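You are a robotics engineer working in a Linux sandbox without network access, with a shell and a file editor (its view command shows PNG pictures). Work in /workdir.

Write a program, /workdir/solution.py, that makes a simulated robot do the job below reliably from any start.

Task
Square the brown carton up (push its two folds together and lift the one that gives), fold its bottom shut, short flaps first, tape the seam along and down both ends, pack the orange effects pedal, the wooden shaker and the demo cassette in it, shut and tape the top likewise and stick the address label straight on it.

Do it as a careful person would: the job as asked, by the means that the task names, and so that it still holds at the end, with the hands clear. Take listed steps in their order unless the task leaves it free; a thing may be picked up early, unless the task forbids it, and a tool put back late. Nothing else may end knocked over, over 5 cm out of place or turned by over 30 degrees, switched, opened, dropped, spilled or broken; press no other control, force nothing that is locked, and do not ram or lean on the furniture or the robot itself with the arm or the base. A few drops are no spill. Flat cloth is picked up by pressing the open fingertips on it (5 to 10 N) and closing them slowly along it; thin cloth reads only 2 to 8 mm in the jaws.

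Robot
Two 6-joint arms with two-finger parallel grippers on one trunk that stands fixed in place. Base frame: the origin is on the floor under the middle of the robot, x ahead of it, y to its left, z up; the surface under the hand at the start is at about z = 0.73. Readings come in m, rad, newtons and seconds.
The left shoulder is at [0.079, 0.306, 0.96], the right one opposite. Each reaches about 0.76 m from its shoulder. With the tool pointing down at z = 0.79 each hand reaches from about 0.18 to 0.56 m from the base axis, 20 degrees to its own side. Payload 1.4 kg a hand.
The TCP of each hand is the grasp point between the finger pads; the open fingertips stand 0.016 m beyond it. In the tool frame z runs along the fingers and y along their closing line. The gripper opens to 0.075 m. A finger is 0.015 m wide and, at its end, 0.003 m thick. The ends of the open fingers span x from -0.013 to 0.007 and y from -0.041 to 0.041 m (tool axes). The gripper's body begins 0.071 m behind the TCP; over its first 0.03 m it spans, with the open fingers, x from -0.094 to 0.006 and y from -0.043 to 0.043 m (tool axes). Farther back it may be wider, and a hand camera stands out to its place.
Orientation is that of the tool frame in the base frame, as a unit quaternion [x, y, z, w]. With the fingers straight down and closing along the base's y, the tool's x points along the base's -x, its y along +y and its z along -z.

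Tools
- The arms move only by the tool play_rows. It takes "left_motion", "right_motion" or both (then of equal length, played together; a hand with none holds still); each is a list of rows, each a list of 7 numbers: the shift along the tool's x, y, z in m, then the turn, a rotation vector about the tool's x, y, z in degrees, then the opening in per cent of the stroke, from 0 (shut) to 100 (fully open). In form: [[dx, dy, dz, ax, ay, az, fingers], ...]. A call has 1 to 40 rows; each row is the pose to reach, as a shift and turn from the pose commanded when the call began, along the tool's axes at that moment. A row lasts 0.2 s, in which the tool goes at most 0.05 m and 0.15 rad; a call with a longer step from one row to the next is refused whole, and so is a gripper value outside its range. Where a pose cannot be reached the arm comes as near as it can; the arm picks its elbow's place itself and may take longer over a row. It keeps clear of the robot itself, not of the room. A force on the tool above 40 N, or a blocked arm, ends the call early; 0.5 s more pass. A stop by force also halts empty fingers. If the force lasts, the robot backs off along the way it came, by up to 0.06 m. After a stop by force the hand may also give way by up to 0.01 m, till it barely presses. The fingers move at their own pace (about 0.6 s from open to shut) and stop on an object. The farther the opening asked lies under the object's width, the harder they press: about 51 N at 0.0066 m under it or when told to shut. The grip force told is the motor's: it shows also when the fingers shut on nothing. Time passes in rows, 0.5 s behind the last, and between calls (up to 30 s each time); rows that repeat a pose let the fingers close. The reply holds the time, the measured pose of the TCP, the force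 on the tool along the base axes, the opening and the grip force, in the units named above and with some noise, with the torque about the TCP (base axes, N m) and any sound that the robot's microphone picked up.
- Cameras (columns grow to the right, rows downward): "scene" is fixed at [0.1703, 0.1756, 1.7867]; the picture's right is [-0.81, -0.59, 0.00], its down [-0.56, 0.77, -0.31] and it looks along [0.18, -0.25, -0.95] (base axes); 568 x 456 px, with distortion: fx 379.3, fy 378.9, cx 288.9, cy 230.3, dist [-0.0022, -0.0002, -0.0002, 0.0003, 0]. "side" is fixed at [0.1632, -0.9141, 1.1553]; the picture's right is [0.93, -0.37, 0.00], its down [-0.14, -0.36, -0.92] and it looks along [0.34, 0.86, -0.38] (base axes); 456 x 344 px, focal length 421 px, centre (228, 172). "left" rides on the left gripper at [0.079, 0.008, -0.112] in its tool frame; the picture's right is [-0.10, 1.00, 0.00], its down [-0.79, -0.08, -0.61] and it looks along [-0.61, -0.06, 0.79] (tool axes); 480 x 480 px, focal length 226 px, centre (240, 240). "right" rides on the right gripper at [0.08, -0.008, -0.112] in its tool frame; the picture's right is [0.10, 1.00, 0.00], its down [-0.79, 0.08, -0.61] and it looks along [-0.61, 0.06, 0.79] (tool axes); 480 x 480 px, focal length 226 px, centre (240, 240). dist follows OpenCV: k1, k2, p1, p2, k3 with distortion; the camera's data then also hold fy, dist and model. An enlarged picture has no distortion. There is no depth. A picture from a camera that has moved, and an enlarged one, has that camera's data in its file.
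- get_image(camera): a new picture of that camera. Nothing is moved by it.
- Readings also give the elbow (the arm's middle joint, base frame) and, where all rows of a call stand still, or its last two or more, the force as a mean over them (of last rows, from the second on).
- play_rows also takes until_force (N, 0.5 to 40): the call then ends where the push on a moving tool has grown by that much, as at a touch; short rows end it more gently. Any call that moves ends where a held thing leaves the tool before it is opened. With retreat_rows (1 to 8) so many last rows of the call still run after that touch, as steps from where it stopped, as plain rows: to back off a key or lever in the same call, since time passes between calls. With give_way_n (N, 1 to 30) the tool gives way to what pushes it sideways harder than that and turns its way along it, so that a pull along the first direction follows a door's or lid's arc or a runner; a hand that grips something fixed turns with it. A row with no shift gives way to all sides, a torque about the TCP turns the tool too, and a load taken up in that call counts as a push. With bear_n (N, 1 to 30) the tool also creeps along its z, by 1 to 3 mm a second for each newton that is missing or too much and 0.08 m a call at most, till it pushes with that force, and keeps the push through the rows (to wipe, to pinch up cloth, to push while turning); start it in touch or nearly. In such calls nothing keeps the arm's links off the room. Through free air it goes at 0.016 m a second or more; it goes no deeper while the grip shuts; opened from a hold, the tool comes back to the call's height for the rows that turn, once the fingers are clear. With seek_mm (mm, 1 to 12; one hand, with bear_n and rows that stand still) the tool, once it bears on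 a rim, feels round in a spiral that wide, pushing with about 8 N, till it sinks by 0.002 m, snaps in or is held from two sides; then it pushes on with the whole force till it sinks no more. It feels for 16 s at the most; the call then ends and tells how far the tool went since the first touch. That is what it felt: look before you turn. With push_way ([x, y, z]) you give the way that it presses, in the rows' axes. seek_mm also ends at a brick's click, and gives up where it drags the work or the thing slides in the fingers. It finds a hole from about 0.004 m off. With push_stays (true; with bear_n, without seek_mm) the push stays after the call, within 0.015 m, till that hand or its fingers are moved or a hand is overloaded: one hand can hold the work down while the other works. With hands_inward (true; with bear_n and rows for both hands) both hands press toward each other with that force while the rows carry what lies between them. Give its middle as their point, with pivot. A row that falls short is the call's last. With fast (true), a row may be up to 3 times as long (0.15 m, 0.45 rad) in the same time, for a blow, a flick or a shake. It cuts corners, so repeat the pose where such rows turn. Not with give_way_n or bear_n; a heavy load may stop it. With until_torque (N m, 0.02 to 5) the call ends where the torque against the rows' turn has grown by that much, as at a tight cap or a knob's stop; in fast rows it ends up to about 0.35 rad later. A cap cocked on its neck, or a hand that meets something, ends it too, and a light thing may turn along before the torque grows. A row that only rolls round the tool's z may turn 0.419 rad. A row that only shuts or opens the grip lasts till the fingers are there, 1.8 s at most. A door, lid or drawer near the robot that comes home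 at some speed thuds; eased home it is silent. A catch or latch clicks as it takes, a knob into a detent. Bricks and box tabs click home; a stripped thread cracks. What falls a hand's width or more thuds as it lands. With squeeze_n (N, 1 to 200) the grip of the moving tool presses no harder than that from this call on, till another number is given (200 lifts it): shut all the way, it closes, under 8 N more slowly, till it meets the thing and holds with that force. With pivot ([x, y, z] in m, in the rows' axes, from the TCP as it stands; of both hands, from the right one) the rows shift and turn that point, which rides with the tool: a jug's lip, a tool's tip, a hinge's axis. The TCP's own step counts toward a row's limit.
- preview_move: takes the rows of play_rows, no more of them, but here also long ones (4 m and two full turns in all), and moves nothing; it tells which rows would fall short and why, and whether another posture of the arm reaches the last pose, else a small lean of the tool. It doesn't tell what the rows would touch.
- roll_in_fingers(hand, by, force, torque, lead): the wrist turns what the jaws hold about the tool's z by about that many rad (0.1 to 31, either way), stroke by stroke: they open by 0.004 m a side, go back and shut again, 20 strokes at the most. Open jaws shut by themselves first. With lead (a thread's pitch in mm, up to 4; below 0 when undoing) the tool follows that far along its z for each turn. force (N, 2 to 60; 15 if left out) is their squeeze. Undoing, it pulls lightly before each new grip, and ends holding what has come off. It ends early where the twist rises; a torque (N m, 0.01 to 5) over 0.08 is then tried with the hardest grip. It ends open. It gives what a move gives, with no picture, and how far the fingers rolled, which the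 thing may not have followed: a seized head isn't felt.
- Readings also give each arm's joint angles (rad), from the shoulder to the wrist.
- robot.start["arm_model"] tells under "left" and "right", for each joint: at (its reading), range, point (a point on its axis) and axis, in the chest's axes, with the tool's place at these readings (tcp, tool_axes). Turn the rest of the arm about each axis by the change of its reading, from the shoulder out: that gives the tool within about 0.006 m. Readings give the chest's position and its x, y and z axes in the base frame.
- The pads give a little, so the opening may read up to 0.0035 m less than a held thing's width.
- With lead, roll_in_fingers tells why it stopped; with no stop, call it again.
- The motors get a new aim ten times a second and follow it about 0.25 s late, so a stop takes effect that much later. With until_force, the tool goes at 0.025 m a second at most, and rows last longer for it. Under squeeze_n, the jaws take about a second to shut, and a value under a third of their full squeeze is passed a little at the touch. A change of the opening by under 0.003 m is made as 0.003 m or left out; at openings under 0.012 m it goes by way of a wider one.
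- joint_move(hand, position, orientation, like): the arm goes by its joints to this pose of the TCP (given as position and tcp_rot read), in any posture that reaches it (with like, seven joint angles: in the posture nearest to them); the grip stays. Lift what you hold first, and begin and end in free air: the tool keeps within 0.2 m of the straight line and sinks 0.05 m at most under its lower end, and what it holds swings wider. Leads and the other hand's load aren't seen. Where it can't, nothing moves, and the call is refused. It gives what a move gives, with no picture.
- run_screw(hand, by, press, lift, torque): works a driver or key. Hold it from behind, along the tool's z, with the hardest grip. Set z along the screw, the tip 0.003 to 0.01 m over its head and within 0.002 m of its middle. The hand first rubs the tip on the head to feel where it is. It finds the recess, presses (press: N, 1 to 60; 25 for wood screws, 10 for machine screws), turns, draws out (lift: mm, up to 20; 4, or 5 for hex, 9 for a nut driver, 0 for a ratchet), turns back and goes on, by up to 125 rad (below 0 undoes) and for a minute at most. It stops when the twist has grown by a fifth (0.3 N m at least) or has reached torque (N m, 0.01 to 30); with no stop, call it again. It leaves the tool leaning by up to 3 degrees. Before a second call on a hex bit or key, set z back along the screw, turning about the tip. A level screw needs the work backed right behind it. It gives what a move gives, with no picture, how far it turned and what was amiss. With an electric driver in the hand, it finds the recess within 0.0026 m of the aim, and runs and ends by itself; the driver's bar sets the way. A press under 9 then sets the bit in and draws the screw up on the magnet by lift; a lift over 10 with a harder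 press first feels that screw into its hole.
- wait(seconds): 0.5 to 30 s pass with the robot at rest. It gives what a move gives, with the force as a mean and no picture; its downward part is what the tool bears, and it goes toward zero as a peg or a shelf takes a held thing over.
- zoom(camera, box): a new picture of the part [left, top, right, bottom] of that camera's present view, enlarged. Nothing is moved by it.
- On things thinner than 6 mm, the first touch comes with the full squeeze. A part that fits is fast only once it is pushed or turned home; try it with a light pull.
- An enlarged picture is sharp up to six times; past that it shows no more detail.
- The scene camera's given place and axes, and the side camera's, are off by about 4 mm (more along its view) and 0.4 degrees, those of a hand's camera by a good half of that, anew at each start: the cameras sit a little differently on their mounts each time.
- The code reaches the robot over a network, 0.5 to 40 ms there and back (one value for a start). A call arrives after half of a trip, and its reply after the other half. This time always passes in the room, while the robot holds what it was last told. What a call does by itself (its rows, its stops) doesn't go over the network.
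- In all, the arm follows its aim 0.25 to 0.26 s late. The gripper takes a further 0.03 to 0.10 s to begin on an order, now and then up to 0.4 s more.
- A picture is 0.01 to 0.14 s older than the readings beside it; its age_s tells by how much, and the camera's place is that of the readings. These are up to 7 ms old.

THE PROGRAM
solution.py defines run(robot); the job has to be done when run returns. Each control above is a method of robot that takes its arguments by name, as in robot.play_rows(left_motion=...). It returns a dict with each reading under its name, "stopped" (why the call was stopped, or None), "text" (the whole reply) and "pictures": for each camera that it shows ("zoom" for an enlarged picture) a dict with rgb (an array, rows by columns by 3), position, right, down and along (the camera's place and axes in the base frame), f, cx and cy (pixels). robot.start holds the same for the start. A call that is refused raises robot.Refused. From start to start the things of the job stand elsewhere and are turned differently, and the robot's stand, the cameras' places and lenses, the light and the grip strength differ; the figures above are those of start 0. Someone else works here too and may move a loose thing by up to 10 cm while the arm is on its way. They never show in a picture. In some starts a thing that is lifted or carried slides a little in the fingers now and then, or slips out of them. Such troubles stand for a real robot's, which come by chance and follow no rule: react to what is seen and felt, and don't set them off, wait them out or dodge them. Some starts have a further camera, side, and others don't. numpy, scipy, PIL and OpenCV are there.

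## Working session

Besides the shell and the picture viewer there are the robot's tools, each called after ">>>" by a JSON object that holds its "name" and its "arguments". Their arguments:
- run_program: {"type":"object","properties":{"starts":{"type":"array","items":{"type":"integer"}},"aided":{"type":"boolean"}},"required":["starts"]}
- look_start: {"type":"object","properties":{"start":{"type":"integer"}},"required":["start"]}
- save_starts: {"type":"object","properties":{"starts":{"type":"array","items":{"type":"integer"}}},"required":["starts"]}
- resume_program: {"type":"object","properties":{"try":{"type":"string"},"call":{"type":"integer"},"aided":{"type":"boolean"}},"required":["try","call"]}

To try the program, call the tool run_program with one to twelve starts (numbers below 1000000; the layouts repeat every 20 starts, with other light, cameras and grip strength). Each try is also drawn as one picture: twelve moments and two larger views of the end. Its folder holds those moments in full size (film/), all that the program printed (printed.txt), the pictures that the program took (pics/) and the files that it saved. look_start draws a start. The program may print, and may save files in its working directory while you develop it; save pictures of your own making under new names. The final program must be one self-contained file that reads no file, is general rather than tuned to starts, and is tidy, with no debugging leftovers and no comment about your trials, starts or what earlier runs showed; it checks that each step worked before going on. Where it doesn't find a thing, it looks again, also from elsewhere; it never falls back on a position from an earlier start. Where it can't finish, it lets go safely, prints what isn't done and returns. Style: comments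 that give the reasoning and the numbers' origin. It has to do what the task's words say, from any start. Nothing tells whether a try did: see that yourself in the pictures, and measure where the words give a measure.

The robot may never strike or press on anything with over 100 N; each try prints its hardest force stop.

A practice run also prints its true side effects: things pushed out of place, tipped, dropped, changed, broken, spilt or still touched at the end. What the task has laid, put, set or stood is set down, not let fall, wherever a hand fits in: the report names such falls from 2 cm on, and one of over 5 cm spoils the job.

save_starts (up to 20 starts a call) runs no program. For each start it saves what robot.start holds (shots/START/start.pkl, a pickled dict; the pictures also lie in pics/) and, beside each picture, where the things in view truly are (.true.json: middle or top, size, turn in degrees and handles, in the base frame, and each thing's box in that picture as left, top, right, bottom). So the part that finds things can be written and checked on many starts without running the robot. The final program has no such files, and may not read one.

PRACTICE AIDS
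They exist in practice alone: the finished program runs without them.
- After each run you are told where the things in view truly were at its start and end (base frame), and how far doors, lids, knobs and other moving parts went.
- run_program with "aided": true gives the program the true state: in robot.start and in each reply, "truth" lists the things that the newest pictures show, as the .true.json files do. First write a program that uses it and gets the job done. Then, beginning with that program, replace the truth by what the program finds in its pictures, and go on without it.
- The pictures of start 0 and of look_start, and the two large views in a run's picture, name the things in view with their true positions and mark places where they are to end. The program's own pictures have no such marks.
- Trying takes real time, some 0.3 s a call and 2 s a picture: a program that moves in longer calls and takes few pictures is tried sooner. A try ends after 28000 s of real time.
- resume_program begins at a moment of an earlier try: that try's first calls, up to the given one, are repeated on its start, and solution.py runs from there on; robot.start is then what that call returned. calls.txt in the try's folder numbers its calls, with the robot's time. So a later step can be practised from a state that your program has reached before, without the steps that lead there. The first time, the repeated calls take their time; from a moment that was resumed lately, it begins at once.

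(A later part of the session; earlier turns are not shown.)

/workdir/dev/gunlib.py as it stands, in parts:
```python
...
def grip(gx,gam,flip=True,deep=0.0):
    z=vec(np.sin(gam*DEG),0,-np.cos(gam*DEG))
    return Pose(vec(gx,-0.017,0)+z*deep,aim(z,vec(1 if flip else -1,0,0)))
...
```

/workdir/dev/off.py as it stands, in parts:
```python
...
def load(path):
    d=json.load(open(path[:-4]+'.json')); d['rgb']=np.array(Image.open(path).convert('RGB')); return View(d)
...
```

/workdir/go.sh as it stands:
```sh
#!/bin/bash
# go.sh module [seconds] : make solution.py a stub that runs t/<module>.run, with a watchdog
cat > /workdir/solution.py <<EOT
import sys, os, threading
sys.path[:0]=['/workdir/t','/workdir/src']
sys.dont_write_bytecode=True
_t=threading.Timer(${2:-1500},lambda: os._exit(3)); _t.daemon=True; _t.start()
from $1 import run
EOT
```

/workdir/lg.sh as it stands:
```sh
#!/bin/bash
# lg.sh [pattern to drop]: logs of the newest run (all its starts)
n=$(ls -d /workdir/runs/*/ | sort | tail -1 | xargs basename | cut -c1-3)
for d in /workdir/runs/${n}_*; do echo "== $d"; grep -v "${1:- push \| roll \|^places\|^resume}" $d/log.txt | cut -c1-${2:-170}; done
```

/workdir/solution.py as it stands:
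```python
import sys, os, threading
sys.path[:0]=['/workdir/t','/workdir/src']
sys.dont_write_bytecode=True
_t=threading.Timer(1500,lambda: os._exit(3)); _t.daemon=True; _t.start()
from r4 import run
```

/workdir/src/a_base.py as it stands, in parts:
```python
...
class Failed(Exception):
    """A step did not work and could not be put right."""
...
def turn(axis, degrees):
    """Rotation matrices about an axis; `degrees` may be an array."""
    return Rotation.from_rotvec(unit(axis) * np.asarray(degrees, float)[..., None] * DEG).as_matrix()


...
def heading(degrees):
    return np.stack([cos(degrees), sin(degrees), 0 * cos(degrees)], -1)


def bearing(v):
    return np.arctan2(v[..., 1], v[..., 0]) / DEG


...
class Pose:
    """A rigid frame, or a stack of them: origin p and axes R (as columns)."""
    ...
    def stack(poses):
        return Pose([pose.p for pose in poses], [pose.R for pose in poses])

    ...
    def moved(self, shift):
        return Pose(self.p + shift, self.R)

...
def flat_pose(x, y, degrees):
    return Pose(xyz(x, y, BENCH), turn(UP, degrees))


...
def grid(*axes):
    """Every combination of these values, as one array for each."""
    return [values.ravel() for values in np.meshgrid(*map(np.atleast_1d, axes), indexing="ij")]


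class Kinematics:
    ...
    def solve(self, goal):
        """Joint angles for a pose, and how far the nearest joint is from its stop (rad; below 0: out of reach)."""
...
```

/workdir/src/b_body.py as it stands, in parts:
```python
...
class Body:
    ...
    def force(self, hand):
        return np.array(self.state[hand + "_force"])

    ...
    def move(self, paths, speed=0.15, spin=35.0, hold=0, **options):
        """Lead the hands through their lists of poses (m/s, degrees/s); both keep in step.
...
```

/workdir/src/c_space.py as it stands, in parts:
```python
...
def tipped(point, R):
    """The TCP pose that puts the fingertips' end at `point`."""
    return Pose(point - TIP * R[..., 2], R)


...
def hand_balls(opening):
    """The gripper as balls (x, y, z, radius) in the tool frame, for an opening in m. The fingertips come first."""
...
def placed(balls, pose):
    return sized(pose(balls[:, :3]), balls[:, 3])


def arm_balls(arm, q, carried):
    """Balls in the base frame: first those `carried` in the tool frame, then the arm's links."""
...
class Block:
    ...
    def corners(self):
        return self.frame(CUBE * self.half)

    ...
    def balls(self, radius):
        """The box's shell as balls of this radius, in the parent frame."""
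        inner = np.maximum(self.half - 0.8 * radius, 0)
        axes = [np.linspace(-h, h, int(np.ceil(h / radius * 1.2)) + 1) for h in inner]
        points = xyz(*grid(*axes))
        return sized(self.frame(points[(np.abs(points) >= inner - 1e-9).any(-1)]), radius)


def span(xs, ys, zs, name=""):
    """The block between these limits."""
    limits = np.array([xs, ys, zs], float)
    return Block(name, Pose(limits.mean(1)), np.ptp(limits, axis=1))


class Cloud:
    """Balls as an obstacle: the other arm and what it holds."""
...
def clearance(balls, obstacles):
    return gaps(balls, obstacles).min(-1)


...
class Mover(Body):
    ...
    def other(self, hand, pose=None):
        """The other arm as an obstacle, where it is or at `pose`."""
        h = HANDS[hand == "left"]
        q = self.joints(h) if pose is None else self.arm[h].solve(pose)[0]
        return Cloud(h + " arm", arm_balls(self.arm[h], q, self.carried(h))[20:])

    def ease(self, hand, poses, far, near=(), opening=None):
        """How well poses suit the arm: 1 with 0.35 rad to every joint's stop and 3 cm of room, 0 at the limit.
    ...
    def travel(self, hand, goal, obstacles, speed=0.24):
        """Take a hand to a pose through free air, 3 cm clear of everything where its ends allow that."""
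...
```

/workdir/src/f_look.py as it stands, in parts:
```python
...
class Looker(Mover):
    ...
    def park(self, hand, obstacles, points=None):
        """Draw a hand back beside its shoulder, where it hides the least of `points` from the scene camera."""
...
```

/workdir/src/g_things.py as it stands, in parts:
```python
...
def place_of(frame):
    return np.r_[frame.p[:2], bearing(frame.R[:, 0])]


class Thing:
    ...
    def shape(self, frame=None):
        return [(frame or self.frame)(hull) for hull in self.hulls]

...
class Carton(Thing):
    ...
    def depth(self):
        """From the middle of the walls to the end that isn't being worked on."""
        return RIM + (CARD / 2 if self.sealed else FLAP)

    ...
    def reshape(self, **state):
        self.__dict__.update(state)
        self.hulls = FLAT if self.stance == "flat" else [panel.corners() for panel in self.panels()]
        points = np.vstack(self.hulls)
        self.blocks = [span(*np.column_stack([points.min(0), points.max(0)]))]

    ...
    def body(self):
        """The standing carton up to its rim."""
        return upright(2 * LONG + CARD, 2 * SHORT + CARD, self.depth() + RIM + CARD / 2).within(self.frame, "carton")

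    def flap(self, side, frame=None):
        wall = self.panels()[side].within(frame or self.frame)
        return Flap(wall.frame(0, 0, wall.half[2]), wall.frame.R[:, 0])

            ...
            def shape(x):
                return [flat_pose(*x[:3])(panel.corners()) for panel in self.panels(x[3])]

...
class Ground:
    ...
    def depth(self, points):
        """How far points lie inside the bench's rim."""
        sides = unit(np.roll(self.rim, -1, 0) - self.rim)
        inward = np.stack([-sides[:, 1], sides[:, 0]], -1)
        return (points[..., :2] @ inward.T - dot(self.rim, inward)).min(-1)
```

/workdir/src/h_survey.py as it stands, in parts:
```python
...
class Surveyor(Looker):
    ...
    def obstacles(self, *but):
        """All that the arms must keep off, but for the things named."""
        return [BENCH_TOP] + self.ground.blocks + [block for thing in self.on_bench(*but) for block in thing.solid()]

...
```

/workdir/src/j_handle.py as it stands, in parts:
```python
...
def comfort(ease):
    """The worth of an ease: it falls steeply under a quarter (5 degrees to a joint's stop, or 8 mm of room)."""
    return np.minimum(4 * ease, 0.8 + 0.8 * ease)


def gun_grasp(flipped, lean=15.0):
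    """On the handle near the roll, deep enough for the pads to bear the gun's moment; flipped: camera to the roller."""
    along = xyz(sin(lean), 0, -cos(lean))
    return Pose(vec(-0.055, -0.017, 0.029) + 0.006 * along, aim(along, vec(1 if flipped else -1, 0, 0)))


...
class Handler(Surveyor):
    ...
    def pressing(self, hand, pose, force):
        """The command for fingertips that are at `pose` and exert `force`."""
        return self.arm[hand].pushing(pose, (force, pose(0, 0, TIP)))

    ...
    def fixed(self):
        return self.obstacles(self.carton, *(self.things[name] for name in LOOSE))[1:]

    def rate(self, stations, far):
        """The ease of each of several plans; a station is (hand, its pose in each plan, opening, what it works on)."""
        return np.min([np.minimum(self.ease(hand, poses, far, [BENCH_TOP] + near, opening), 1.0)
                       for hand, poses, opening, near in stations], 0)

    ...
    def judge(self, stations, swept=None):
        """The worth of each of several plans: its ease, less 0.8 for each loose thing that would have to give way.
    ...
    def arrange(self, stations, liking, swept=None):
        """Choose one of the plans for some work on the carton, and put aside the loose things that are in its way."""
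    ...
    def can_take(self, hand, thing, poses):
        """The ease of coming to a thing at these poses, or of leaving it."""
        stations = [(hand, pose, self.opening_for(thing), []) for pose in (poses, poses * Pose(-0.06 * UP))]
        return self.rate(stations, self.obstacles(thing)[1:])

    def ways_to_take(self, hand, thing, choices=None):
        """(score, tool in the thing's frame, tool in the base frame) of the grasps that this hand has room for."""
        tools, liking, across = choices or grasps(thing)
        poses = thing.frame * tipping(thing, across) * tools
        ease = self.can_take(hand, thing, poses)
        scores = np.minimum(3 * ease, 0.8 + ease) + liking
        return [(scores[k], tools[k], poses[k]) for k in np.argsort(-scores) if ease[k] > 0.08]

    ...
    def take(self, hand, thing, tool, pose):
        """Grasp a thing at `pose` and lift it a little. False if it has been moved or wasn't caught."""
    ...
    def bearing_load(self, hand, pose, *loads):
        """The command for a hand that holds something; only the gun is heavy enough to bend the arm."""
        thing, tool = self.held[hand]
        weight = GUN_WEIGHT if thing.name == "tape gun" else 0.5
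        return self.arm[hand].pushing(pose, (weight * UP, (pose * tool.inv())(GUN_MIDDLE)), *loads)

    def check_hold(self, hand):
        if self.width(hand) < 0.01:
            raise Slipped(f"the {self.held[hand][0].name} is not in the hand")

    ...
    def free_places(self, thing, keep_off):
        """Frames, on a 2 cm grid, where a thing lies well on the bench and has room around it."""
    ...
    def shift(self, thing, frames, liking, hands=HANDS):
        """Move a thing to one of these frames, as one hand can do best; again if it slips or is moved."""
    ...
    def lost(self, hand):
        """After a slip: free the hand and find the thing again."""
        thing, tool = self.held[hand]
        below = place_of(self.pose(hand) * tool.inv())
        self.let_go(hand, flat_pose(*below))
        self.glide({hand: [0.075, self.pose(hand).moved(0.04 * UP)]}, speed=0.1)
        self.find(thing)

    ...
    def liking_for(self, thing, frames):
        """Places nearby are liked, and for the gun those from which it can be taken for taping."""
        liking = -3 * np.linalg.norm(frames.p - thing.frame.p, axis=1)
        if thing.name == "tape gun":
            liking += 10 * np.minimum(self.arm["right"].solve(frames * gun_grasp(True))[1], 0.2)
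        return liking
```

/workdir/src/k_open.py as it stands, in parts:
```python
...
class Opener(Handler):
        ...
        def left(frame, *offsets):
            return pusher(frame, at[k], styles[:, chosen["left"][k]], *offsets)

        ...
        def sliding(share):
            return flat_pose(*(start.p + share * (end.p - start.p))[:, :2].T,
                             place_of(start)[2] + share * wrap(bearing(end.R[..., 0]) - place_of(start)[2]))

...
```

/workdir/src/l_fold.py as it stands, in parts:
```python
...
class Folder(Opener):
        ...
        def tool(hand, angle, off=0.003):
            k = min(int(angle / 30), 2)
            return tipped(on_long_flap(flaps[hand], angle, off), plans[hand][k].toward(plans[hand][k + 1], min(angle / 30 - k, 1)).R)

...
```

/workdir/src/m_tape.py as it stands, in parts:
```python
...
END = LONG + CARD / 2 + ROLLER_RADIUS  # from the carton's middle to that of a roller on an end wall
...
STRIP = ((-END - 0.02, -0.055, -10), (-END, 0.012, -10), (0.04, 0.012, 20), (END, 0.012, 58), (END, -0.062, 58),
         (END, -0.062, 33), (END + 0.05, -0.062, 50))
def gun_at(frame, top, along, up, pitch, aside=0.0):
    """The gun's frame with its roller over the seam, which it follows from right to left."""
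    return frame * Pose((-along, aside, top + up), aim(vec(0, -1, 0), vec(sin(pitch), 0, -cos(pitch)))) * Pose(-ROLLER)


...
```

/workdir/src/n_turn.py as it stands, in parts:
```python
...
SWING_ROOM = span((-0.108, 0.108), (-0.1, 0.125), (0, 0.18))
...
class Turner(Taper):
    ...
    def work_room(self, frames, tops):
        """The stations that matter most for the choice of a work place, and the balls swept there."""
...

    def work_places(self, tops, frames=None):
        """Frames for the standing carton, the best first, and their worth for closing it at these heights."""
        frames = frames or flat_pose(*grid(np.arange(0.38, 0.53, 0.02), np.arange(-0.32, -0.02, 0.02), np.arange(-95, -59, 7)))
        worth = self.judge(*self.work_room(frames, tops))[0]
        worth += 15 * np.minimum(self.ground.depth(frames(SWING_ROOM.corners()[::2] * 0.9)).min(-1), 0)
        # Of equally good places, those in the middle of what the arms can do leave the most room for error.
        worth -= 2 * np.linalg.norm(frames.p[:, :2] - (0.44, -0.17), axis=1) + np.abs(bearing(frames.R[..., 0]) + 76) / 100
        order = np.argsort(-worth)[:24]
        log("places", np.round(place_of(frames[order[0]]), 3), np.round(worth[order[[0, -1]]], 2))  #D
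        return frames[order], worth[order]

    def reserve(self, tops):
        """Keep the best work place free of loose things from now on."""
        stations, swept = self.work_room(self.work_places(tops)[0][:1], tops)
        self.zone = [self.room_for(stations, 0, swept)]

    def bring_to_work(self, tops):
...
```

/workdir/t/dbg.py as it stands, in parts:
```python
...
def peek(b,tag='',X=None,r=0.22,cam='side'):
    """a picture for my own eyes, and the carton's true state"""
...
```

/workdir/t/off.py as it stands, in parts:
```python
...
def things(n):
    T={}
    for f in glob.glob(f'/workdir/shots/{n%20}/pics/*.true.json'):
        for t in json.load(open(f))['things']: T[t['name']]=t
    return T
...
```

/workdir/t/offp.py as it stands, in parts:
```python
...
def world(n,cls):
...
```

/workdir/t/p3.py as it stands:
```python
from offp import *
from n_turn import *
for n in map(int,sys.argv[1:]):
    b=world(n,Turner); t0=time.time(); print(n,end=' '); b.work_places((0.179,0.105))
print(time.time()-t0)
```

```bash
cd /workdir; cat > t/p4.py <<'E'
from offp import *
from n_turn import *
b=world(9,Turner); c=b.carton; gun=b.things['tape gun']; tool=gun_grasp(True)
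L=placed(np.vstack([k.balls(min(k.half.min(),0.016)) for k in gun.blocks]),tool.inv()); b.grip['right']=0.022
b.load['right']=L
az,lean,roll,al=grid(np.arange(-180,180,15),np.arange(0,81,10),np.arange(-180,180,30),(0.03,0.06,0.085))
along=sin(lean)[:,None]*heading(az)-cos(lean)[:,None]*UP
R=aim(along,-heading(az)*cos(lean)[:,None]-UP*sin(lean)[:,None])@turn(UP,roll)
S=[]; PL=[]
for top,sealed in ((0.179,False),(0.105,True)):
  for pl in ((0.38,-0.28,-70),(0.38,-0.2,-68),(0.41,-0.24,-63),(0.41,-0.16,-63),(0.44,-0.3,-58),(0.44,-0.2,-58),(0.44,-0.12,-57),(0.48,-0.2,-53)):
    c.frame=flat_pose(*pl); c.reshape(stance='standing',sealed=sealed,flaps=np.full(4,90.),shear=90)
    far=[BENCH_TOP]+[b.other('left',gun_at(c.frame,top,*p)*tool) for p in STRIP[3:6]]
    P=c.frame*tipped(xyz(-al,0.04,top),R)
    e=np.full(len(az),-2.); ok=b.arm['left'].solve(P)[1]>0; e[ok]=b.ease('left',P[ok],far,[c.body()],0.0); S.append(e); k=e.argmax()
    print(top,pl,round(e[k],2),az[k],lean[k],roll[k],al[k],flush=True)
S=np.array(S); m=np.minimum(S,0.5).mean(0)
for k in np.argsort(-m)[:8]: print(az[k],lean[k],roll[k],al[k],np.round(S[:,k],2))
E
cd t; time timeout 550 python3 p4.py
```

```text
0.179 (0.38, -0.28, -70) 0.03 -45 40 -180 0.085
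0.179 (0.38, -0.2, -68) -0.08 -30 50 -30 0.085
0.179 (0.41, -0.24, -63) 0.5 -45 60 -90 0.085
0.179 (0.41, -0.16, -63) 0.13 -30 50 -30 0.085
0.179 (0.44, -0.3, -58) 0.43 -30 60 -30 0.06
0.179 (0.44, -0.2, -58) 0.5 -45 60 -90 0.085
0.179 (0.44, -0.12, -57) 0.25 -30 50 -30 0.085
0.179 (0.48, -0.2, -53) 0.56 -45 60 -30 0.085
0.105 (0.38, -0.28, -70) 0.25 -30 50 -30 0.085
0.105 (0.38, -0.2, -68) 0.54 -45 60 -30 0.085
0.105 (0.41, -0.24, -63) 0.54 -45 60 -30 0.085
0.105 (0.41, -0.16, -63) 0.54 -45 50 -30 0.06
0.105 (0.44, -0.3, -58) 0.54 -45 60 -30 0.085
0.105 (0.44, -0.2, -58) 0.54 -45 60 -30 0.085
0.105 (0.44, -0.12, -57) 0.61 -45 50 -60 0.06
0.105 (0.48, -0.2, -53) 0.54 -45 60 -30 0.085
-30 60 -30 0.085 [-0.26 -0.17  0.14 -0.06  0.41  0.25  0.07  0.41  0.22  0.41  0.41  0.41  0.41  0.41  0.41  0.41]
-30 50 -30 0.085 [-0.67 -0.08  0.    0.13  0.25  0.23  0.25  0.25  0.25  0.25  0.25  0.25  0.25  0.25  0.25  0.25]
-30 60 -30 0.06 [-0.62 -0.43 -0.09 -0.24  0.43  0.07 -0.03  0.36 -0.06  0.43  0.43  0.43  0.43  0.43  0.43  0.43]
-45 70 0 0.085 [ 0.01 -0.18  0.16 -0.05  0.16  0.16  0.15  0.16  0.14  0.14  0.14  0.14  0.14  0.14  0.14  0.14]
-45 60 0 0.085 [-0.41 -0.21  0.15 -0.01  0.15  0.15  0.15  0.15  0.15  0.15  0.15  0.15  0.15  0.15  0.15  0.15]
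-45 70 0 0.06 [-0.19 -0.38  0.14 -0.21  0.16  0.16 -0.    0.16 -0.05  0.14  0.14  0.14  0.14  0.14  0.14  0.14]
-45 60 -30 0.085 [-2.   -0.43  0.25 -0.18 -2.    0.39  0.15  0.56  0.03  0.54  0.54  0.54  0.54  0.54  0.54  0.54]
-45 70 -90 0.085 [ 0.01 -0.15  0.01 -0.1   0.01  0.01  0.01  0.01 -0.   -0.   -0.    0.   -0.   -0.    0.   -0.  ]
real	0m7.194s
user	0m7.280s
sys	0m0.096s
```

```bash
cd /workdir; cat > t/p5.py <<'E'
from offp import *
from n_turn import *
b=world(9,Turner); c=b.carton; gun=b.things['tape gun']
b.grip['right']=0.022
az,lean,roll,al=grid(np.arange(-90,91,15),np.arange(10,81,10),np.arange(-180,180,30),(0.03,0.085))
along=sin(lean)[:,None]*heading(az)-cos(lean)[:,None]*UP
R=aim(along,-heading(az)*cos(lean)[:,None]-UP*sin(lean)[:,None])@turn(UP,roll)
for top,sealed in ((0.179,False),(0.105,True)):
  for pl in ((0.36,-0.28,-82),(0.38,-0.2,-76),(0.42,-0.2,-76),(0.38,-0.2,-68),(0.42,-0.2,-65),(0.44,-0.12,-60)):
    c.frame=flat_pose(*pl); c.reshape(stance='standing',sealed=sealed,flaps=np.full(4,90.),shear=90)
    P=c.frame*tipped(xyz(-al,0.04,top),R); P=P[b.arm['left'].solve(P)[1]>0]
    row=[]
    for gl in (15,-10):
     tool=gun_grasp(True,gl); L=placed(np.vstack([k.balls(min(k.half.min(),0.016)) for k in gun.blocks]),tool.inv()); b.load['right']=L
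     for p in ((END,0.012,58),(END,-0.062,58),(END,-0.062,33),(END,0.012,80),(END,-0.062,80)):
      g=gun_at(c.frame,top,*p)*tool
      row.append('%5.2f/%5.2f'%(min(1,b.ease('right',Pose.stack([g]),[])[0]),b.ease('left',P,[BENCH_TOP,b.other('left',g)],[c.body()],0.0).max()))
     row.append('|')
    print(top,pl,*row,flush=True)
E
cd t; time timeout 550 python3 p5.py
```

```text
0.179 (0.36, -0.28, -82)  0.67/-0.41  0.67/ 0.19  1.00/ 0.29  0.33/ 0.15  0.33/ 0.87 |  1.00/-0.20 -0.02/ 0.25  0.52/ 0.29  0.62/ 0.34 -0.99/ 1.08 |
0.179 (0.38, -0.2, -76)  0.75/-0.58  0.75/ 0.45  1.00/ 0.41  0.42/ 0.15 -0.09/ 1.03 |  1.00/-0.31  0.32/ 0.60  0.56/ 0.41  0.94/ 0.65 -0.99/ 1.35 |
0.179 (0.42, -0.2, -76)  0.99/-0.68  0.99/ 0.25  1.00/ 0.40  0.66/ 0.00  0.46/ 1.12 |  1.00/-0.32  0.46/ 0.45  0.69/ 0.40  1.00/ 0.41 -0.25/ 1.29 |
0.179 (0.38, -0.2, -68)  0.90/-0.08  0.90/ 0.78  1.00/ 0.56  0.44/ 0.56 -0.30/ 1.30 |  1.00/-0.08  0.13/ 0.78  0.61/ 0.56  0.70/ 0.88 -0.98/ 1.35 |
0.179 (0.42, -0.2, -65)  1.00/ 0.01  1.00/ 0.56  1.00/ 0.56  0.88/ 0.56 -0.27/ 1.30 |  1.00/ 0.01  0.17/ 0.56  0.72/ 0.56  0.67/ 0.56 -0.96/ 1.30 |
0.179 (0.44, -0.12, -60)  1.00/ 0.09  1.00/ 0.79  1.00/ 0.56  0.69/ 0.46 -0.27/ 1.30 |  1.00/ 0.17  0.51/ 0.95  0.80/ 0.56  0.99/ 0.88 -0.96/ 1.30 |
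0.105 (0.36, -0.28, -82)  0.67/-0.47  0.67/ 0.45  1.00/ 0.41  0.33/ 0.41 -0.77/ 1.05 | -0.02/-0.31 -1.15/ 0.45 -1.03/ 0.41 -0.99/ 0.41 -1.27/ 1.06 |
0.105 (0.38, -0.2, -76)  0.75/ 0.15  0.73/ 0.55  1.00/ 0.42 -0.09/ 0.41 -1.17/ 1.41 |  0.32/ 0.42 -1.18/ 0.78 -0.59/ 0.42 -0.99/ 0.85 -1.42/ 1.41 |
0.105 (0.42, -0.2, -76)  0.99/-0.34  0.99/ 0.45  1.00/ 0.40  0.46/ 0.43 -0.27/ 1.38 |  0.46/ 0.04 -0.29/ 0.60 -0.37/ 0.40 -0.25/ 0.69 -0.45/ 1.38 |
0.105 (0.38, -0.2, -68)  0.90/ 0.55  0.20/ 1.01  1.00/ 0.54 -0.30/ 1.01 -1.19/ 1.39 |  0.13/ 0.65 -1.30/ 1.01 -0.78/ 0.54 -0.98/ 1.01 -1.48/ 1.39 |
0.105 (0.42, -0.2, -65)  1.00/ 0.43  0.54/ 0.70  1.00/ 0.54 -0.27/ 0.88 -1.32/ 1.38 |  0.17/ 0.43 -1.25/ 0.70 -0.65/ 0.54 -0.96/ 0.88 -1.48/ 1.38 |
0.105 (0.44, -0.12, -60)  1.00/ 0.66  0.54/ 1.04  1.00/ 0.54 -0.27/ 0.99 -1.47/ 1.37 |  0.51/ 0.82 -1.05/ 1.04 -0.23/ 0.54 -0.96/ 1.11 -1.45/ 1.37 |
real	0m16.033s
user	0m16.117s
sys	0m0.112s
```

```bash
cd /workdir; cat > src/m_tape.py <<'E'
from l_fold import *

ROLLER, ROLLER_RADIUS = vec(0.1415, -0.05, 0.029), 0.012  # the roller's middle, in the gun's frame
END = LONG + CARD / 2 + ROLLER_RADIUS  # from the carton's middle to that of a roller on an end wall
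LEG = 0.062  # how far down the ends the roller goes; the tape stops about 15 mm short of that


def strip(top):
    """The roller's place along the seam and over the top, and the gun's pitch, at the turning points of a strip.

    The tape wraps the roller on one side only, so the gun has to pitch forward as it goes round the carton. On a high
    carton it pitches further, which keeps its handle under the left arm. At 39 degrees its blade meets the last wall.
    """
    return ((-END - 0.02, -0.055, -10), (-END, 0.012, -10), (0.04, 0.012, 25),
            (END, 0.012, np.interp(top, (0.105, 0.179), (62, 78))), (END, -LEG, 50), (END, -LEG, 33), (END + 0.03, -LEG, 45))


def gun_at(frame, top, along, up, pitch):
    """The gun's frame with its roller over the seam, which it follows from right to left."""
    return frame * Pose((-along, 0, top + up), aim(vec(0, -1, 0), vec(sin(pitch), 0, -cos(pitch)))) * Pose(-ROLLER)


def leaning(azimuth, lean, roll):
    """Tool axes that lean from straight down toward an azimuth; at roll 0 the camera is underneath."""
    return aim(heading(azimuth) * sin(lean)[..., None] - UP * cos(lean)[..., None], -UP) @ turn(UP, roll)


def holding(frame, top, lean, yaw=0.0):
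    """The open left hand with one fingertip on each long flap."""
    return frame * tipped(xyz(-0.03, 0, top), leaning(yaw + 0 * lean, lean, 0))


def least_gap(some, others):
    """The gap between two sets of balls, for each of a stack of them."""
    a, b = some[..., :3], others[..., :3]
    square = dot(a, a)[..., None] + dot(b, b)[..., None, :] - 2 * a @ b.swapaxes(-1, -2)
    return (np.sqrt(np.abs(square)) - some[..., 3, None] - others[..., None, :, 3]).min((-1, -2))


class Taper(Folder):
    """Tapes the seam with the tape gun."""

    def strip_room(self, frames, top):
        """The right hand's stations for a strip, and the balls that the gun goes through."""
        guns = [gun_at(frames, top, *point) for point in strip(top)]
        balls = np.vstack([block.balls(0.025) for block in self.things["tape gun"].blocks])
        return ([("right", gun * gun_grasp(True), 0.024, []) for gun in guns], np.concatenate([placed(balls, gun) for gun in guns], -2))

    def anchors(self, frames, top, styles):
        """For each frame: the left hand pressing on the far left corner, past the gun at that end; and its ease."""
        right, gun = self.arm["right"], placed(np.vstack([block.balls(0.02) for block in self.things["tape gun"].blocks]), gun_grasp(True).inv())
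        carried = np.vstack([hand_balls(0.024)[32:], gun])
        passing = np.concatenate([arm_balls(right, right.solve(gun_at(frames, top, *point) * gun_grasp(True))[0], carried)
                                  for point in strip(top)[3::2]], -2)
        lid = span((-LONG, LONG), (-SHORT, SHORT), (0, top))
        poses, eases = [], []
        for along, *angles in zip(*styles):
            tool = tipped(vec(-along, 0.04, top), leaning(*angles))
            poses.append(frames * tool)
            balls = arm_balls(self.arm["left"], self.arm["left"].solve(poses[-1])[0], hand_balls(0.0))
            eases.append(np.minimum(self.ease("left", poses[-1], self.fixed(), (), 0.0), least_gap(balls[:, 16:], passing) / 0.03)
                         - (clearance(placed(hand_balls(0.0)[8:], tool), [lid]) < 0.001))
        best = np.argmax(eases, 0), np.arange(len(frames.p))
        return Pose.stack(poses)[best], np.array(eases)[best]

    def take_gun(self):
        """Take the gun with the camera toward its roller: only so can the wrist follow it round the carton."""
        gun = self.things["tape gun"]
        choices = (Pose.stack([gun_grasp(True)]), vec(0), vec(0))
        for _ in range(5):
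            ways = self.ways_to_take("right", gun, choices)
            if not ways:
                frames = self.free_places(gun, self.zone)
                frames = frames[self.arm["right"].solve(frames * gun_grasp(True))[1] > 0.1]
                frames = frames[self.can_take("right", gun, frames * gun_grasp(True)) > 0.3]
                self.shift(gun, frames, self.liking_for(gun, frames))
                continue
            try:
                if self.take("right", gun, *ways[0][1:]):
                    return
            except Slipped:
                self.lost("right")
        raise Failed("the tape gun could not be taken")

    def tape(self):
        carton = self.carton
        top = 2 * carton.body().half[2]
        stations, swept = self.strip_room(Pose.stack([carton.frame]), top)
        self.arrange(stations, 0.0, swept)
        self.park("left", self.obstacles())
        self.take_gun()
        rest, tool = self.last_seen, self.held["right"][1]
        self.travel("right", self.bearing_load("right", gun_at(carton.frame, top, -END - 0.04, 0, -10) * tool), self.obstacles(), 0.15)
        self.check_hold("right")
        self.hold_shut(top)
        self.first_end(top)
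        # The tape keeps the flaps shut from here on, and the roller's own pressure keeps the carton in its place.
        self.lift_off("left", -0.5 * carton.frame.R[:, 0])
        self.move({"left": [0.0]})
        self.park("left", self.obstacles() + [Cloud("gun", swept[0])])
        self.second_end(top)
        self.lift_off("left")
        self.park("left", self.obstacles(), np.vstack(carton.shape()))
        self.put("right", rest)

    def lift_off(self, hand, aside=0.0):
        now = self.pose(hand)
        self.move({hand: [now, now.moved(0.04 * (UP + aside))]}, speed=0.07)

    def hold_shut(self, top):
        """Press both long flaps down with the left hand; its 16 N also keep the carton from sliding."""
        carton = self.carton
        lean, yaw = grid(np.arange(20, 66, 5), np.arange(-30, 31, 10))
        poses = holding(carton.frame, top, lean, yaw)
        ease = self.rate([("left", poses.moved(rise * UP), 0.06, [carton.body()]) for rise in (0, 0.06)], self.obstacles(carton)[1:])
        pose = poses[int((ease - np.abs(yaw) / 100 - np.abs(lean - 40) / 200).argmax())]
        log("holder", round(ease.max(), 2))  #D
        self.move({"left": [0.06]})
        self.travel("left", pose.moved(0.08 * UP), self.obstacles())
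        self.move({"left": [pose.moved(0.045 * UP), self.pressing("left", pose.moved(0.02 * UP), -9 * UP),
                            self.pressing("left", pose, -16 * UP)]}, speed=0.06, hold=2)
        peek(self, f"held {carton.frame.inv()(self.tip('left'))} {self.force('left')}")  #D
        carton.flaps[2:] = 90
        carton.reshape()

    def roller(self, top):
        """Where the roller is: along the seam, and over the top."""
        x, _, z = self.carton.frame.inv()((self.pose("right") * self.held["right"][1].inv())(ROLLER))
        return -x, z - top

    def roll(self, top, along, up, pitch, forward=0.0, down=0.0, hold=1):
        """Bring the roller to a place and have it push there with these forces; returns where it has got to."""
        frame, tool = self.carton.frame, self.held["right"][1]
        gun = gun_at(frame, top, along, up, pitch)
        command = self.bearing_load("right", gun * tool, (-forward * frame.R[:, 0] - down * UP, gun(ROLLER)))
        self.move({"right": command}, speed=0.04, spin=15, hold=hold)
        self.check_hold("right")
        log(now(self), "roll", np.round([along * 1000, up * 1000, pitch, forward, down]), np.round(1000 * frame.inv()((self.pose("right") * tool.inv())(ROLLER)) * (-1, 1, 1) - (0, 0, 1000 * top)), np.round((self.force("right") + 4.3 * UP) @ frame.R))  #D
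        return self.roller(top)

    def first_end(self, top):
        """Roll the tape up the right end and onto the top. It sticks where the roller presses with 2 N or more."""
        self.roll(top, *strip(top)[0])
        self.roll(top, -END, -0.055, -10, 2, hold=2)
        wall = self.roll(top, -END + 0.004, -0.055, -10, 4, hold=2)[0]
        # Pushed at the wall, the roller is raised until it snaps over the edge. It would fall back if pressed down before.
        for up in np.arange(-0.012, 0.031, 0.003):
            along, level = self.roll(top, wall + max(up, 0), up, -10, 4)
            if along > wall + 0.022:
                break
        else:
            raise Failed("the roller does not get over the carton's edge")
        for along, down in zip(np.linspace(along + 0.01, -0.03, 3), (3, 5, 5)):
            self.roll(top, along, level, -5, 2, down, hold=2)
        peek(self, "first end")  #D

    def second_end(self, top):
        """Roll on along the seam and down the left end, and cut the tape."""
        level, steep = self.roller(top)[1], strip(top)[3][2]
        for along, pitch in ((0.02, 15), (0.05, 35), (0.07, 55), (0.085, steep)):
            along = self.roll(top, along, level, pitch, 1, 6, hold=2)[0]
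        peek(self, "top")  #D
        # A push on the wall would shove the carton away, so the left hand pins it down.
        styles = grid((0.03, 0.06, 0.085), np.arange(-60, 31, 15), np.arange(30, 66, 10), np.arange(-90, 31, 30))
        poses, ease = self.anchors(Pose.stack([self.carton.frame]), top, styles)
        log("anchor", np.round(ease, 2), self.carton.frame.inv()(poses[0](0, 0, TIP)))  #D
        self.travel("left", poses[0].moved(0.025 * UP), self.obstacles())
        self.move({"left": [poses[0], self.pressing("left", poses[0], -16 * UP)]}, speed=0.06, hold=1)
        peek(self, f"anchor {self.carton.frame.inv()(self.tip('left'))} {self.force('left')}")  #D
        level = self.roller(top)[1]
        for along in along + np.arange(0.006, 0.08, 0.006):
            wall, up = self.roll(top, along, level, steep, 1.5, 4)
            if up < level - 0.008:
                break
        else:
            raise Failed("the roller does not find the carton's far edge")
        wall = self.roll(top, wall, level - 0.024, steep, -2)[0]
        for up, pitch in ((0.03, (steep + 50) / 2), (LEG, 50)):
            self.roll(top, wall, level - ROLLER_RADIUS - up, pitch, -4, 1)
        peek(self, "second end")  #D
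        wall, up = self.roller(top)
        for pitch in (42, 33):
            self.roll(top, wall, up, pitch, -3, hold=2)
        self.roll(top, wall + 0.035, up, 45)
        peek(self, "cut")  #D
E
python3 - <<'E'
p='/workdir/src/n_turn.py'; s=open(p).read()
a=s.index("    def work_places("); b=s.index("    def reserve(")
s=s[:a]+'''    def work_places(self, tops, frames=None):
        """Frames for the standing carton, the best first, and their worth for closing it at these heights."""
        frames = frames or flat_pose(*grid(np.arange(0.36, 0.51, 0.02), np.arange(-0.34, -0.05, 0.02), np.arange(-78, -49, 4)))
        worth, ease = self.judge(*self.work_room(frames, tops))
        worth += 15 * np.minimum(self.ground.depth(frames(SWING_ROOM.corners()[::2] * 0.9)).min(-1), 0)
        # Of equally good places, those in the middle of what the arms can do leave the most room for error.
        worth -= 2 * np.linalg.norm(frames.p[:, :2] - (0.42, -0.21), axis=1) + np.abs(bearing(frames.R[..., 0]) + 64) / 100
        order = np.argsort(-worth)[:300]
        frames, worth, ease = frames[order], worth[order], ease[order]
        styles = np.array([(0.085, -45, 60, -30), (0.085, -45, 60, -90), (0.085, -30, 55, -30), (0.06, -15, 50, -30)], float).T
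        worth += comfort(np.min([ease] + [self.anchors(frames, top, styles)[1] for top in tops], 0)) - comfort(ease)
        order = np.argsort(-worth)[:24]
        log("places", np.round(place_of(frames[order[0]]), 3), np.round(worth[order[[0, -1]]], 2))  #D
        return frames[order], worth[order]

'''+s[b:]
open(p,'w').write(s)
E
cd t; time timeout 500 python3 p3.py 0 1 2 3 4 5 6 7 8 9 10 11 12 13 14 15 16 17 18 19
```

```text
0 places [  0.4   -0.22 -66.  ] [1.24 0.89]
1 places [  0.42  -0.18 -62.  ] [-1.39 -2.07]
2 places [  0.38  -0.16 -70.  ] [0.47 0.1 ]
3 places [  0.4   -0.22 -66.  ] [1.25 0.61]
4 places [  0.4   -0.14 -66.  ] [0.92 0.21]
5 places [  0.44  -0.18 -62.  ] [1.22 0.96]
6 places [  0.38  -0.22 -70.  ] [0.98 0.24]
7 places [  0.4   -0.22 -66.  ] [1.25 0.96]
8 places [  0.4  -0.2 -66. ] [1.08 0.26]
9 places [  0.38  -0.24 -70.  ] [1.09 0.49]
10 places [  0.44  -0.18 -62.  ] [1.22 0.94]
11 places [  0.36  -0.26 -74.  ] [0.82 0.14]
12 places [  0.38  -0.12 -66.  ] [ 0.2  -0.63]
13 places [  0.36  -0.24 -74.  ] [0.83 0.06]
14 places [  0.38  -0.26 -70.  ] [0.89 0.21]
15 places [  0.42  -0.16 -62.  ] [1.19 0.85]
16 places [  0.36  -0.26 -78.  ] [-0.53 -1.52]
17 places [  0.38  -0.22 -70.  ] [0.98 0.31]
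18 places [  0.44  -0.12 -58.  ] [1.   0.58]
19 places [  0.42  -0.14 -62.  ] [1.06 0.36]
7.880289554595947
real	2m40.781s
user	2m40.045s
sys	0m0.916s
```

```bash
cd /workdir; ./go.sh r3 2000
```

```text
(no output)
```

>>> {"name": "resume_program", "arguments": {"try": "068_start5", "call": 66, "aided": true}}

```text
start 5: the program ran to its end; ended at 539 s after 264 calls; force stops 0; side effects: sp trim was pushed out of place; pk carton front bottom is still touched; pk carton front top is still touched; picture: runs/071_start5/film.png
truly, at the start (base frame, m): brown carton middle [0.475, -0.085, 0.732], turned -90.0 degrees; orange effects pedal middle [0.336, 0.144, 0.749], turned 178.0 degrees; brown carton inside top [0.43, -0.085, 0.808], turned -90.0 degrees; wooden shaker middle [0.465, 0.149, 0.748], turned -112.0 degrees; demo cassette middle [0.665, -0.16, 0.765], turned -88.0 degrees; address label middle [0.6, 0.155, 0.805], turned -90.0 degrees; woofer middle [0.415, 0.465, 0.759], turned -90.0 degrees; brass thumb nut middle [0.395, 0.563, 0.737], turned -90.0 degrees; brown carton front bottom flap middle [0.386, -0.085, 0.732], turned to 0.0 degrees (shut 90.0, open 0.0); brown carton left bottom flap middle [0.39, -0.055, 0.738], turned to 0.0 degrees (shut 90.0, open 0.0); brown carton back bottom flap middle [0.386, -0.235, 0.741], turned to 0.0 degrees (shut 90.0, open 0.0); woofer ring middle [0.415, 0.345, 0.735], turned -90.0 degrees; brown carton right bottom flap middle [0.39, -0.265, 0.734], turned to -0.0 degrees (shut 90.0, open 0.0); brown carton left wall middle [0.475, -0.055, 0.738], turned to 2.0 degrees (shut 90.0, open 0.0); brown carton back wall middle [0.475, -0.235, 0.741], turned to 178.0 degrees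 (shut 90.0, open 0.0); brown carton right wall middle [0.475, -0.265, 0.734], turned to 2.0 degrees (shut 90.0, open 0.0)
truly, at the end (base frame, m): brown carton middle [0.27, 0.401, 0.934], turned -10.0 degrees; orange effects pedal middle [0.336, 0.145, 0.749], turned 178.0 degrees; brown carton inside top [0.308, 0.472, 0.971], turned -10.0 degrees; wooden shaker middle [0.488, 0.298, 0.748], turned -141.0 degrees; demo cassette middle [0.665, -0.16, 0.765], turned -88.0 degrees; address label middle [0.6, 0.155, 0.805], turned -90.0 degrees; brown carton front bottom flap middle [0.313, 0.377, 1.005], turned to -24.9 degrees (shut 90.0, open 0.0); brown carton left bottom flap middle [0.255, 0.48, 1.011], turned to 86.6 degrees (shut 90.0, open 0.0); brown carton left wall middle [0.198, 0.492, 0.99], turned to 87.9 degrees (shut 90.0, open 0.0); brown carton right bottom flap middle [0.369, 0.462, 0.936], turned to 86.3 degrees (shut 90.0, open 0.0); brown carton back bottom flap middle [0.347, 0.534, 1.005], turned to 13.0 degrees (shut 90.0, open 0.0); brown carton front top flap middle [0.222, 0.409, 0.859], turned to -1.1 degrees (shut 90.0, open 0.0); brown carton back wall middle [0.302, 0.551, 0.931], turned to 92.1 degrees (shut 90.0, open 0.0); brown carton right wall middle [0.374, 0.46, 0.874], turned to 87.9 degrees (shut 90.0, open 0.0); brown carton left top flap middle [0.152, 0.501, 0.919], turned to 0.0 degrees (shut 90.0, open 0.0); brown carton right top flap middle [0.329, 0.468, 0.803], turned to -0.2 degrees (shut 90.0, open 0.0)
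truly, parts that move: brown carton front bottom flap turns from 90 (shut) to 0 (open) degrees: 0 at the start, -24.9 to 82.6 on the way, -24.9 at the end; brown carton left bottom flap turns from 90 (shut) to 0 (open) degrees: 0 at the start, 0 to 162.1 on the way, 86.6 at the end; brown carton back bottom flap turns from 90 (shut) to 0 (open) degrees: 0 at the start, -6.9 to 33.1 on the way, 13 at the end; brown carton right bottom flap turns from 90 (shut) to 0 (open) degrees: -0 at the start, -0 to 160.2 on the way, 86.3 at the end; brown carton left wall turns from 90 (shut) to 0 (open) degrees: 2 at the start, 2 to 135 on the way, 87.9 at the end; brown carton back wall turns from 90 (shut) to 0 (open) degrees: 178 at the start, 45 to 178 on the way, 92.1 at the end; brown carton right wall turns from 90 (shut) to 0 (open) degrees: 2 at the start, 2 to 135 on the way, 87.9 at the end; brown carton left top flap turns from 90 (shut) to 0 (open) degrees: 0 at the start, 0 to 0 on the way, 0 at the end
```

```bash
cd /workdir; ./lg.sh "^places\| push \|^arrange" 170 | sed 's/array//g'
```

```text
== /workdir/runs/071_start5
resume /workdir/ck/81.90_1.7543_0.6331.pkl 81.90_1.7542_0.6332
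[67 t=82] track 0.99 [  0.473  -0.085 -89.84 ] 88 [0. 0. 0. 0.] | true th=-819  [0.475, -0.085, 0.732] -90 0 
spread -0.022 [ 1.   0.6 -1. ] [ 1.   0.9 -1. ] 0.03 -0.04
confirm carton 0.74 [-1.6  2.9 -0. ]
landed left -0.0007 [-0.11  -0.022  0.002]
landed right -0.0003 [ 0.265 -0.022  0.004]
[85 t=119] peek 40 th=46  [0.475, -0.085, 0.732] -88 0
[92 t=130] peek 104 th=110  [0.432, -0.119, 0.733] -88 1
[99 t=141] peek over th=135  [0.441, -0.108, 0.732] -88 0
[104 t=150] track 0.99 [  0.44   -0.115 -87.469] 88 [0. 0. 0. 0.] | true th=87  [0.441, -0.114, 0.732] -87 0 err [-1. -1. -0.] -0.5
errors eff [-1. -0.] -0.2 sha [-1. -0.] -0.0 cas [-2.  1.] 0.7 lab [-2. -1.] 0.1 tap [-1.  3.] -0.7
MARK square call 105 t=151 real 57
stand [  0.42  -0.2  -62.  ] 1 0 0.0 14
[115 t=185] track 0.97 [  0.431  -0.181 -62.163] 77 [0. 0. 0. 0.] | true th=78 ftf=2 [0.358, -0.203, 0.856] -62 90 err [-1.  2.  1.] -0.2
MARK stand call 116 t=187 real 31
short 1 [np.int64(-1), np.int64(20), np.float64(-0.025)]
[124 t=197] peek short 55 w=0.0608 [ 1.4 -1.4  8.3] th=76 bbf=-7 rbf=34 [0.357, -0.195, 0.856] -62 90
[131 t=206]   !! stopped in row 4 (right hand): the held thing left the tool; the commanded pose is now the measured one
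[132 t=206] peek short 165.0 w=0.0137 [-1.   0.2  0.4] th=86 rbf=160 [0.371, -0.188, 0.856] -71 90
[139 t=214] track 0.97 [  0.445  -0.173 -70.032] 88 [ 0. 90.  0.  0.] | true th=87 rbf=101 [0.373, -0.198, 0.856] -70 90 err [-1.  1.  1.] -0.0
short 0 [np.int64(1), np.int64(-10), np.float64(0.025)]
[147 t=225] peek short 55 w=0.0616 [-0.6  0.1  4.6] th=87 lbf=46 rbf=98 [0.374, -0.203, 0.856] -70 90
[155 t=235] peek short 165.0 w=0.013 [ 0.6 -0.7  3.7] th=87 lbf=162 rbf=86 [0.372, -0.203, 0.857] -71 90
[162 t=243] track 0.99 [  0.44   -0.174 -72.858] 87 [90. 90.  0.  0.] | true th=87 lbf=93 rbf=86 [0.367, -0.194, 0.856] -73 90 err [-1.  2.  1.] 0.1
MARK short call 163 t=245 real 43
long 0.4 {'left': 2, 'right': 3}
[166 t=263]   !! ['left hand out of reach, approached as far as the arm can: row 39 (row 39: the arm would meet the other arm; short by 0.014 m and 0.035 rad)']
[180 t=277] peek long 25 th=92 bbf=10 fbf=22 lbf=87 rbf=87 ftf=2 [0.348, -0.211, 0.856] -72 90
[190 t=287] peek long 55 th=91 bbf=22 fbf=58 lbf=87 rbf=88 ftf=10 [0.331, -0.213, 0.855] -71 90
[200 t=297] peek long 91 th=90 bbf=33 fbf=83 lbf=89 rbf=89 ftf=7 [0.324, -0.221, 0.856] -69 90
[201 t=300]   !! stopped in row 13 (left hand): the arm was blocked (arm near the other arm); the commanded pose is now the mea
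[204 t=307] track 0.9 [  0.379  -0.196 -69.309] 89 [90. 90. 50. 50.] | true th=89 bbf=16 fbf=45 lbf=88 rbf=86 ftf=2 [0.307, -0.222, 0.856] -69 90 err [-0.  0.  1.] -0.3
[208 t=313] track 0.9 [  0.379  -0.196 -69.329] 88 [90. 90. 50. 50.] | true th=89 bbf=16 fbf=45 lbf=88 rbf=86 ftf=2 [0.307, -0.222, 0.856] -69 90 err [-0.  2.  1.] -0.3
MARK long call 209 t=315 real 52
drag [  0.3792  -0.196  -69.3286] [  0.42  -0.22 -66.  ] 3 -1 0
[219 t=341] track 0.89 [  0.385  -0.195 -65.616] 89 [90. 90. 50. 50.] | true th=88 bbf=13 fbf=45 lbf=88 rbf=86 [0.315, -0.226, 0.856] -65 90 err [-0.  0.  1.] -0.6
[222 t=342] track 0.89 [  0.385  -0.195 -65.294] 90 [90. 90. 50. 50.] | true th=88 bbf=13 fbf=45 rbf=86 [0.315, -0.226, 0.856] -65 90 err [ 0. -1.  1.] -0.3
drag [  0.385   -0.1948 -65.2938] [  0.42  -0.22 -66.  ] 3 -1 0
[232 t=363] track 0.89 [  0.385  -0.195 -65.47 ] 89 [90. 90. 50. 50.] | true th=88 bbf=13 fbf=45 lbf=88 rbf=86 [0.315, -0.226, 0.856] -65 90 err [-1. -0.  1.] -0.5
[235 t=365] track 0.89 [  0.385  -0.195 -65.299] 89 [90. 90. 50. 50.] | true th=88 bbf=13 fbf=45 rbf=86 [0.315, -0.226, 0.856] -65 90 err [-0. -0.  1.] -0.3
drag [  0.3847  -0.195  -65.2992] [  0.42  -0.22 -66.  ] 3 -1 0
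[245 t=386] track 0.89 [  0.385  -0.195 -65.484] 89 [90. 90. 50. 50.] | true th=88 bbf=13 fbf=45 lbf=88 rbf=86 [0.315, -0.226, 0.856] -65 90 err [-0. -0.  1.] -0.5
[248 t=387] track 0.89 [  0.385  -0.195 -65.312] 89 [90. 90. 50. 50.] | true th=88 bbf=13 fbf=45 rbf=86 [0.315, -0.226, 0.856] -65 90 err [-1.  0.  1.] -0.3
MARK bring call 249 t=389 real 59
shift tape gun right 4.96 [ 0.5227 -0.4676  9.287 ] [ 0.52 -0.48 45.  ]
confirm tape gun 0.84 [ 5.9 -3.4 -0.3]
confirm tape gun 0.98 [ 3.7 -2.7 -0.9]
holder 1.0
[282 t=448] peek held [-0.0515 -0.0122  0.1726] [-0.8  2.6 20.5] th=88 bbf=13 fbf=46 lbf=92 rbf=86 [0.34, -0.203, 0.856] -71 90
[283 t=450] roll [-140.  -55.  -10.    0.    0.] [-140.    0.  -53.] [ 0.  1. -0.]
[284 t=452] roll [-120.  -55.  -10.    2.    0.] [-115.   -2.  -54.] [1. 0. 0.]
[285 t=454] roll [-116.  -55.  -10.    4.    0.] [-110.   -3.  -54.] [ 5. -1.  1.]
[286 t=456] roll [-110.  -12.  -10.    4.    0.] [-110.   -2.  -16.] [ 3. -0. -0.]
[287 t=457] roll [-110.   -9.  -10.    4.    0.] [-110.   -3.  -14.] [ 4. -1. -0.]
[288 t=458] roll [-110.   -6.  -10.    4.    0.] [-110.   -3.  -10.] [ 4. -0.  0.]
[289 t=459] roll [-110.   -3.  -10.    4.    0.] [-110.   -2.   -7.] [ 4. -1. -1.]
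[290 t=460] roll [-110.   -0.  -10.    4.    0.] [-110.   -2.   -5.] [ 5. -0.  0.]
[291 t=460] roll [-107.    3.  -10.    4.    0.] [-61. -11.  10.] [1. 0. 0.]
[292 t=463] roll [-51.  10.  -5.   2.   3.] [-51.  -6.   2.] [2. 1. 1.]
[293 t=464] roll [-41.  10.  -5.   2.   5.] [-50.  -5.   1.] [3. 1. 3.]
[294 t=466] roll [-30.  10.  -5.   2.   5.] [-49.  -4.  -0.] [4. 1. 2.]
[295 t=466] peek first end th=92 bbf=13 fbf=44 lbf=93 rbf=100 [0.338, -0.204, 0.856] -71 90
[299 t=478] roll [20. -6. 15.  1.  6.] [ 34. -48. -50.] [ 1. -1.  1.]
[300 t=481] roll [50. -6. 35.  1.  6.] [ 66. -20. -40.] [-0. -0.  1.]
[301 t=484] roll [70. -6. 55.  1.  6.] [ 98.   4. -39.] [ 1. -1. -0.]
[302 t=488] roll [85. -6. 78.  1.  6.] [107.  14. -44.] [1. 0. 1.]
[303 t=488] peek top th=88 bbf=13 fbf=-20 lbf=87 rbf=88 ftf=-2 [0.305, 0.269, 0.921] -2 112
anchor [0.7] [-0.06    0.04    0.1792]
[306 t=495] peek anchor [-0.0345  0.0517  0.2239] [ 1.5 -1.2 23.5] th=88 bbf=13 fbf=17 lbf=87 rbf=86 ftf=3 [0.399, -0.178, 0.856] -96 90
[307 t=497] roll [113. -42.  78.   2.   4.] [134.  13. -69.] [-1.  1. -0.]
[308 t=498] roll [134. -66.  78.  -2.   0.] [121.  -8. -57.] [ 1. -0. -0.]
[309 t=501] roll [121. -84.  64.  -4.   1.] [ 91. -17. -72.] [ 0. -0.  0.]
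[310 t=502] roll [ 121. -116.   50.   -4.    1.] [  79.  -20. -104.] [-1.  1. -0.]
[311 t=502] peek second end th=88 bbf=13 fbf=17 lbf=87 rbf=86 ftf=3 [0.399, -0.178, 0.856] -96 90
[312 t=505] roll [  79. -104.   42.   -3.    0.] [  64.  -11. -103.] [-4. -2. -0.]
[313 t=507] roll [  79. -104.   33.   -3.    0.] [  50.  -17. -105.] [-2. -2.  1.]
[314 t=510] roll [ 114. -104.   45.    0.    0.] [ 113.   -0. -105.] [ 0. -0. -0.]
[315 t=510] peek cut th=88 bbf=13 fbf=14 lbf=87 rbf=86 ftf=-6 [0.411, -0.18, 0.856] -96 90
[325 t=533] track 0.14 [  0.385  -0.195 -65.312] 89 [90. 90. 90. 90.] | true th=88 bbf=13 fbf=-16 lbf=87 rbf=86 [0.259, 0.34, 0.921] -30 85 err [ 196. -504.  -64.] -35.3
[329 t=539] track 0.14 [  0.385  -0.195 -65.312] 89 [90. 90. 90. 90.] | true th=88 bbf=13 fbf=-25 lbf=87 rbf=86 [0.27, 0.401, 0.934] -10 90 err [ 185. -565.  -78.] -55.3
Traceback (most recent call last):
  File "/workdir/t/dbg.py", line 79, in stages
    try: s(b)
         ~^^^
  File "/workdir/t/r3.py", line 14, in tape
    def tape(b): b.tape(); b.track()
                           ~~~~~~~^^
  File "/workdir/src/h_survey.py", line 102, in track
    raise Failed("the carton does not lie or stand as it should")
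a_base.Failed: the carton does not lie or stand as it should

[330 t=539] peek failed th=88 bbf=13 fbf=-25 lbf=87 rbf=86 [0.27, 0.401, 0.934] -10 90
```

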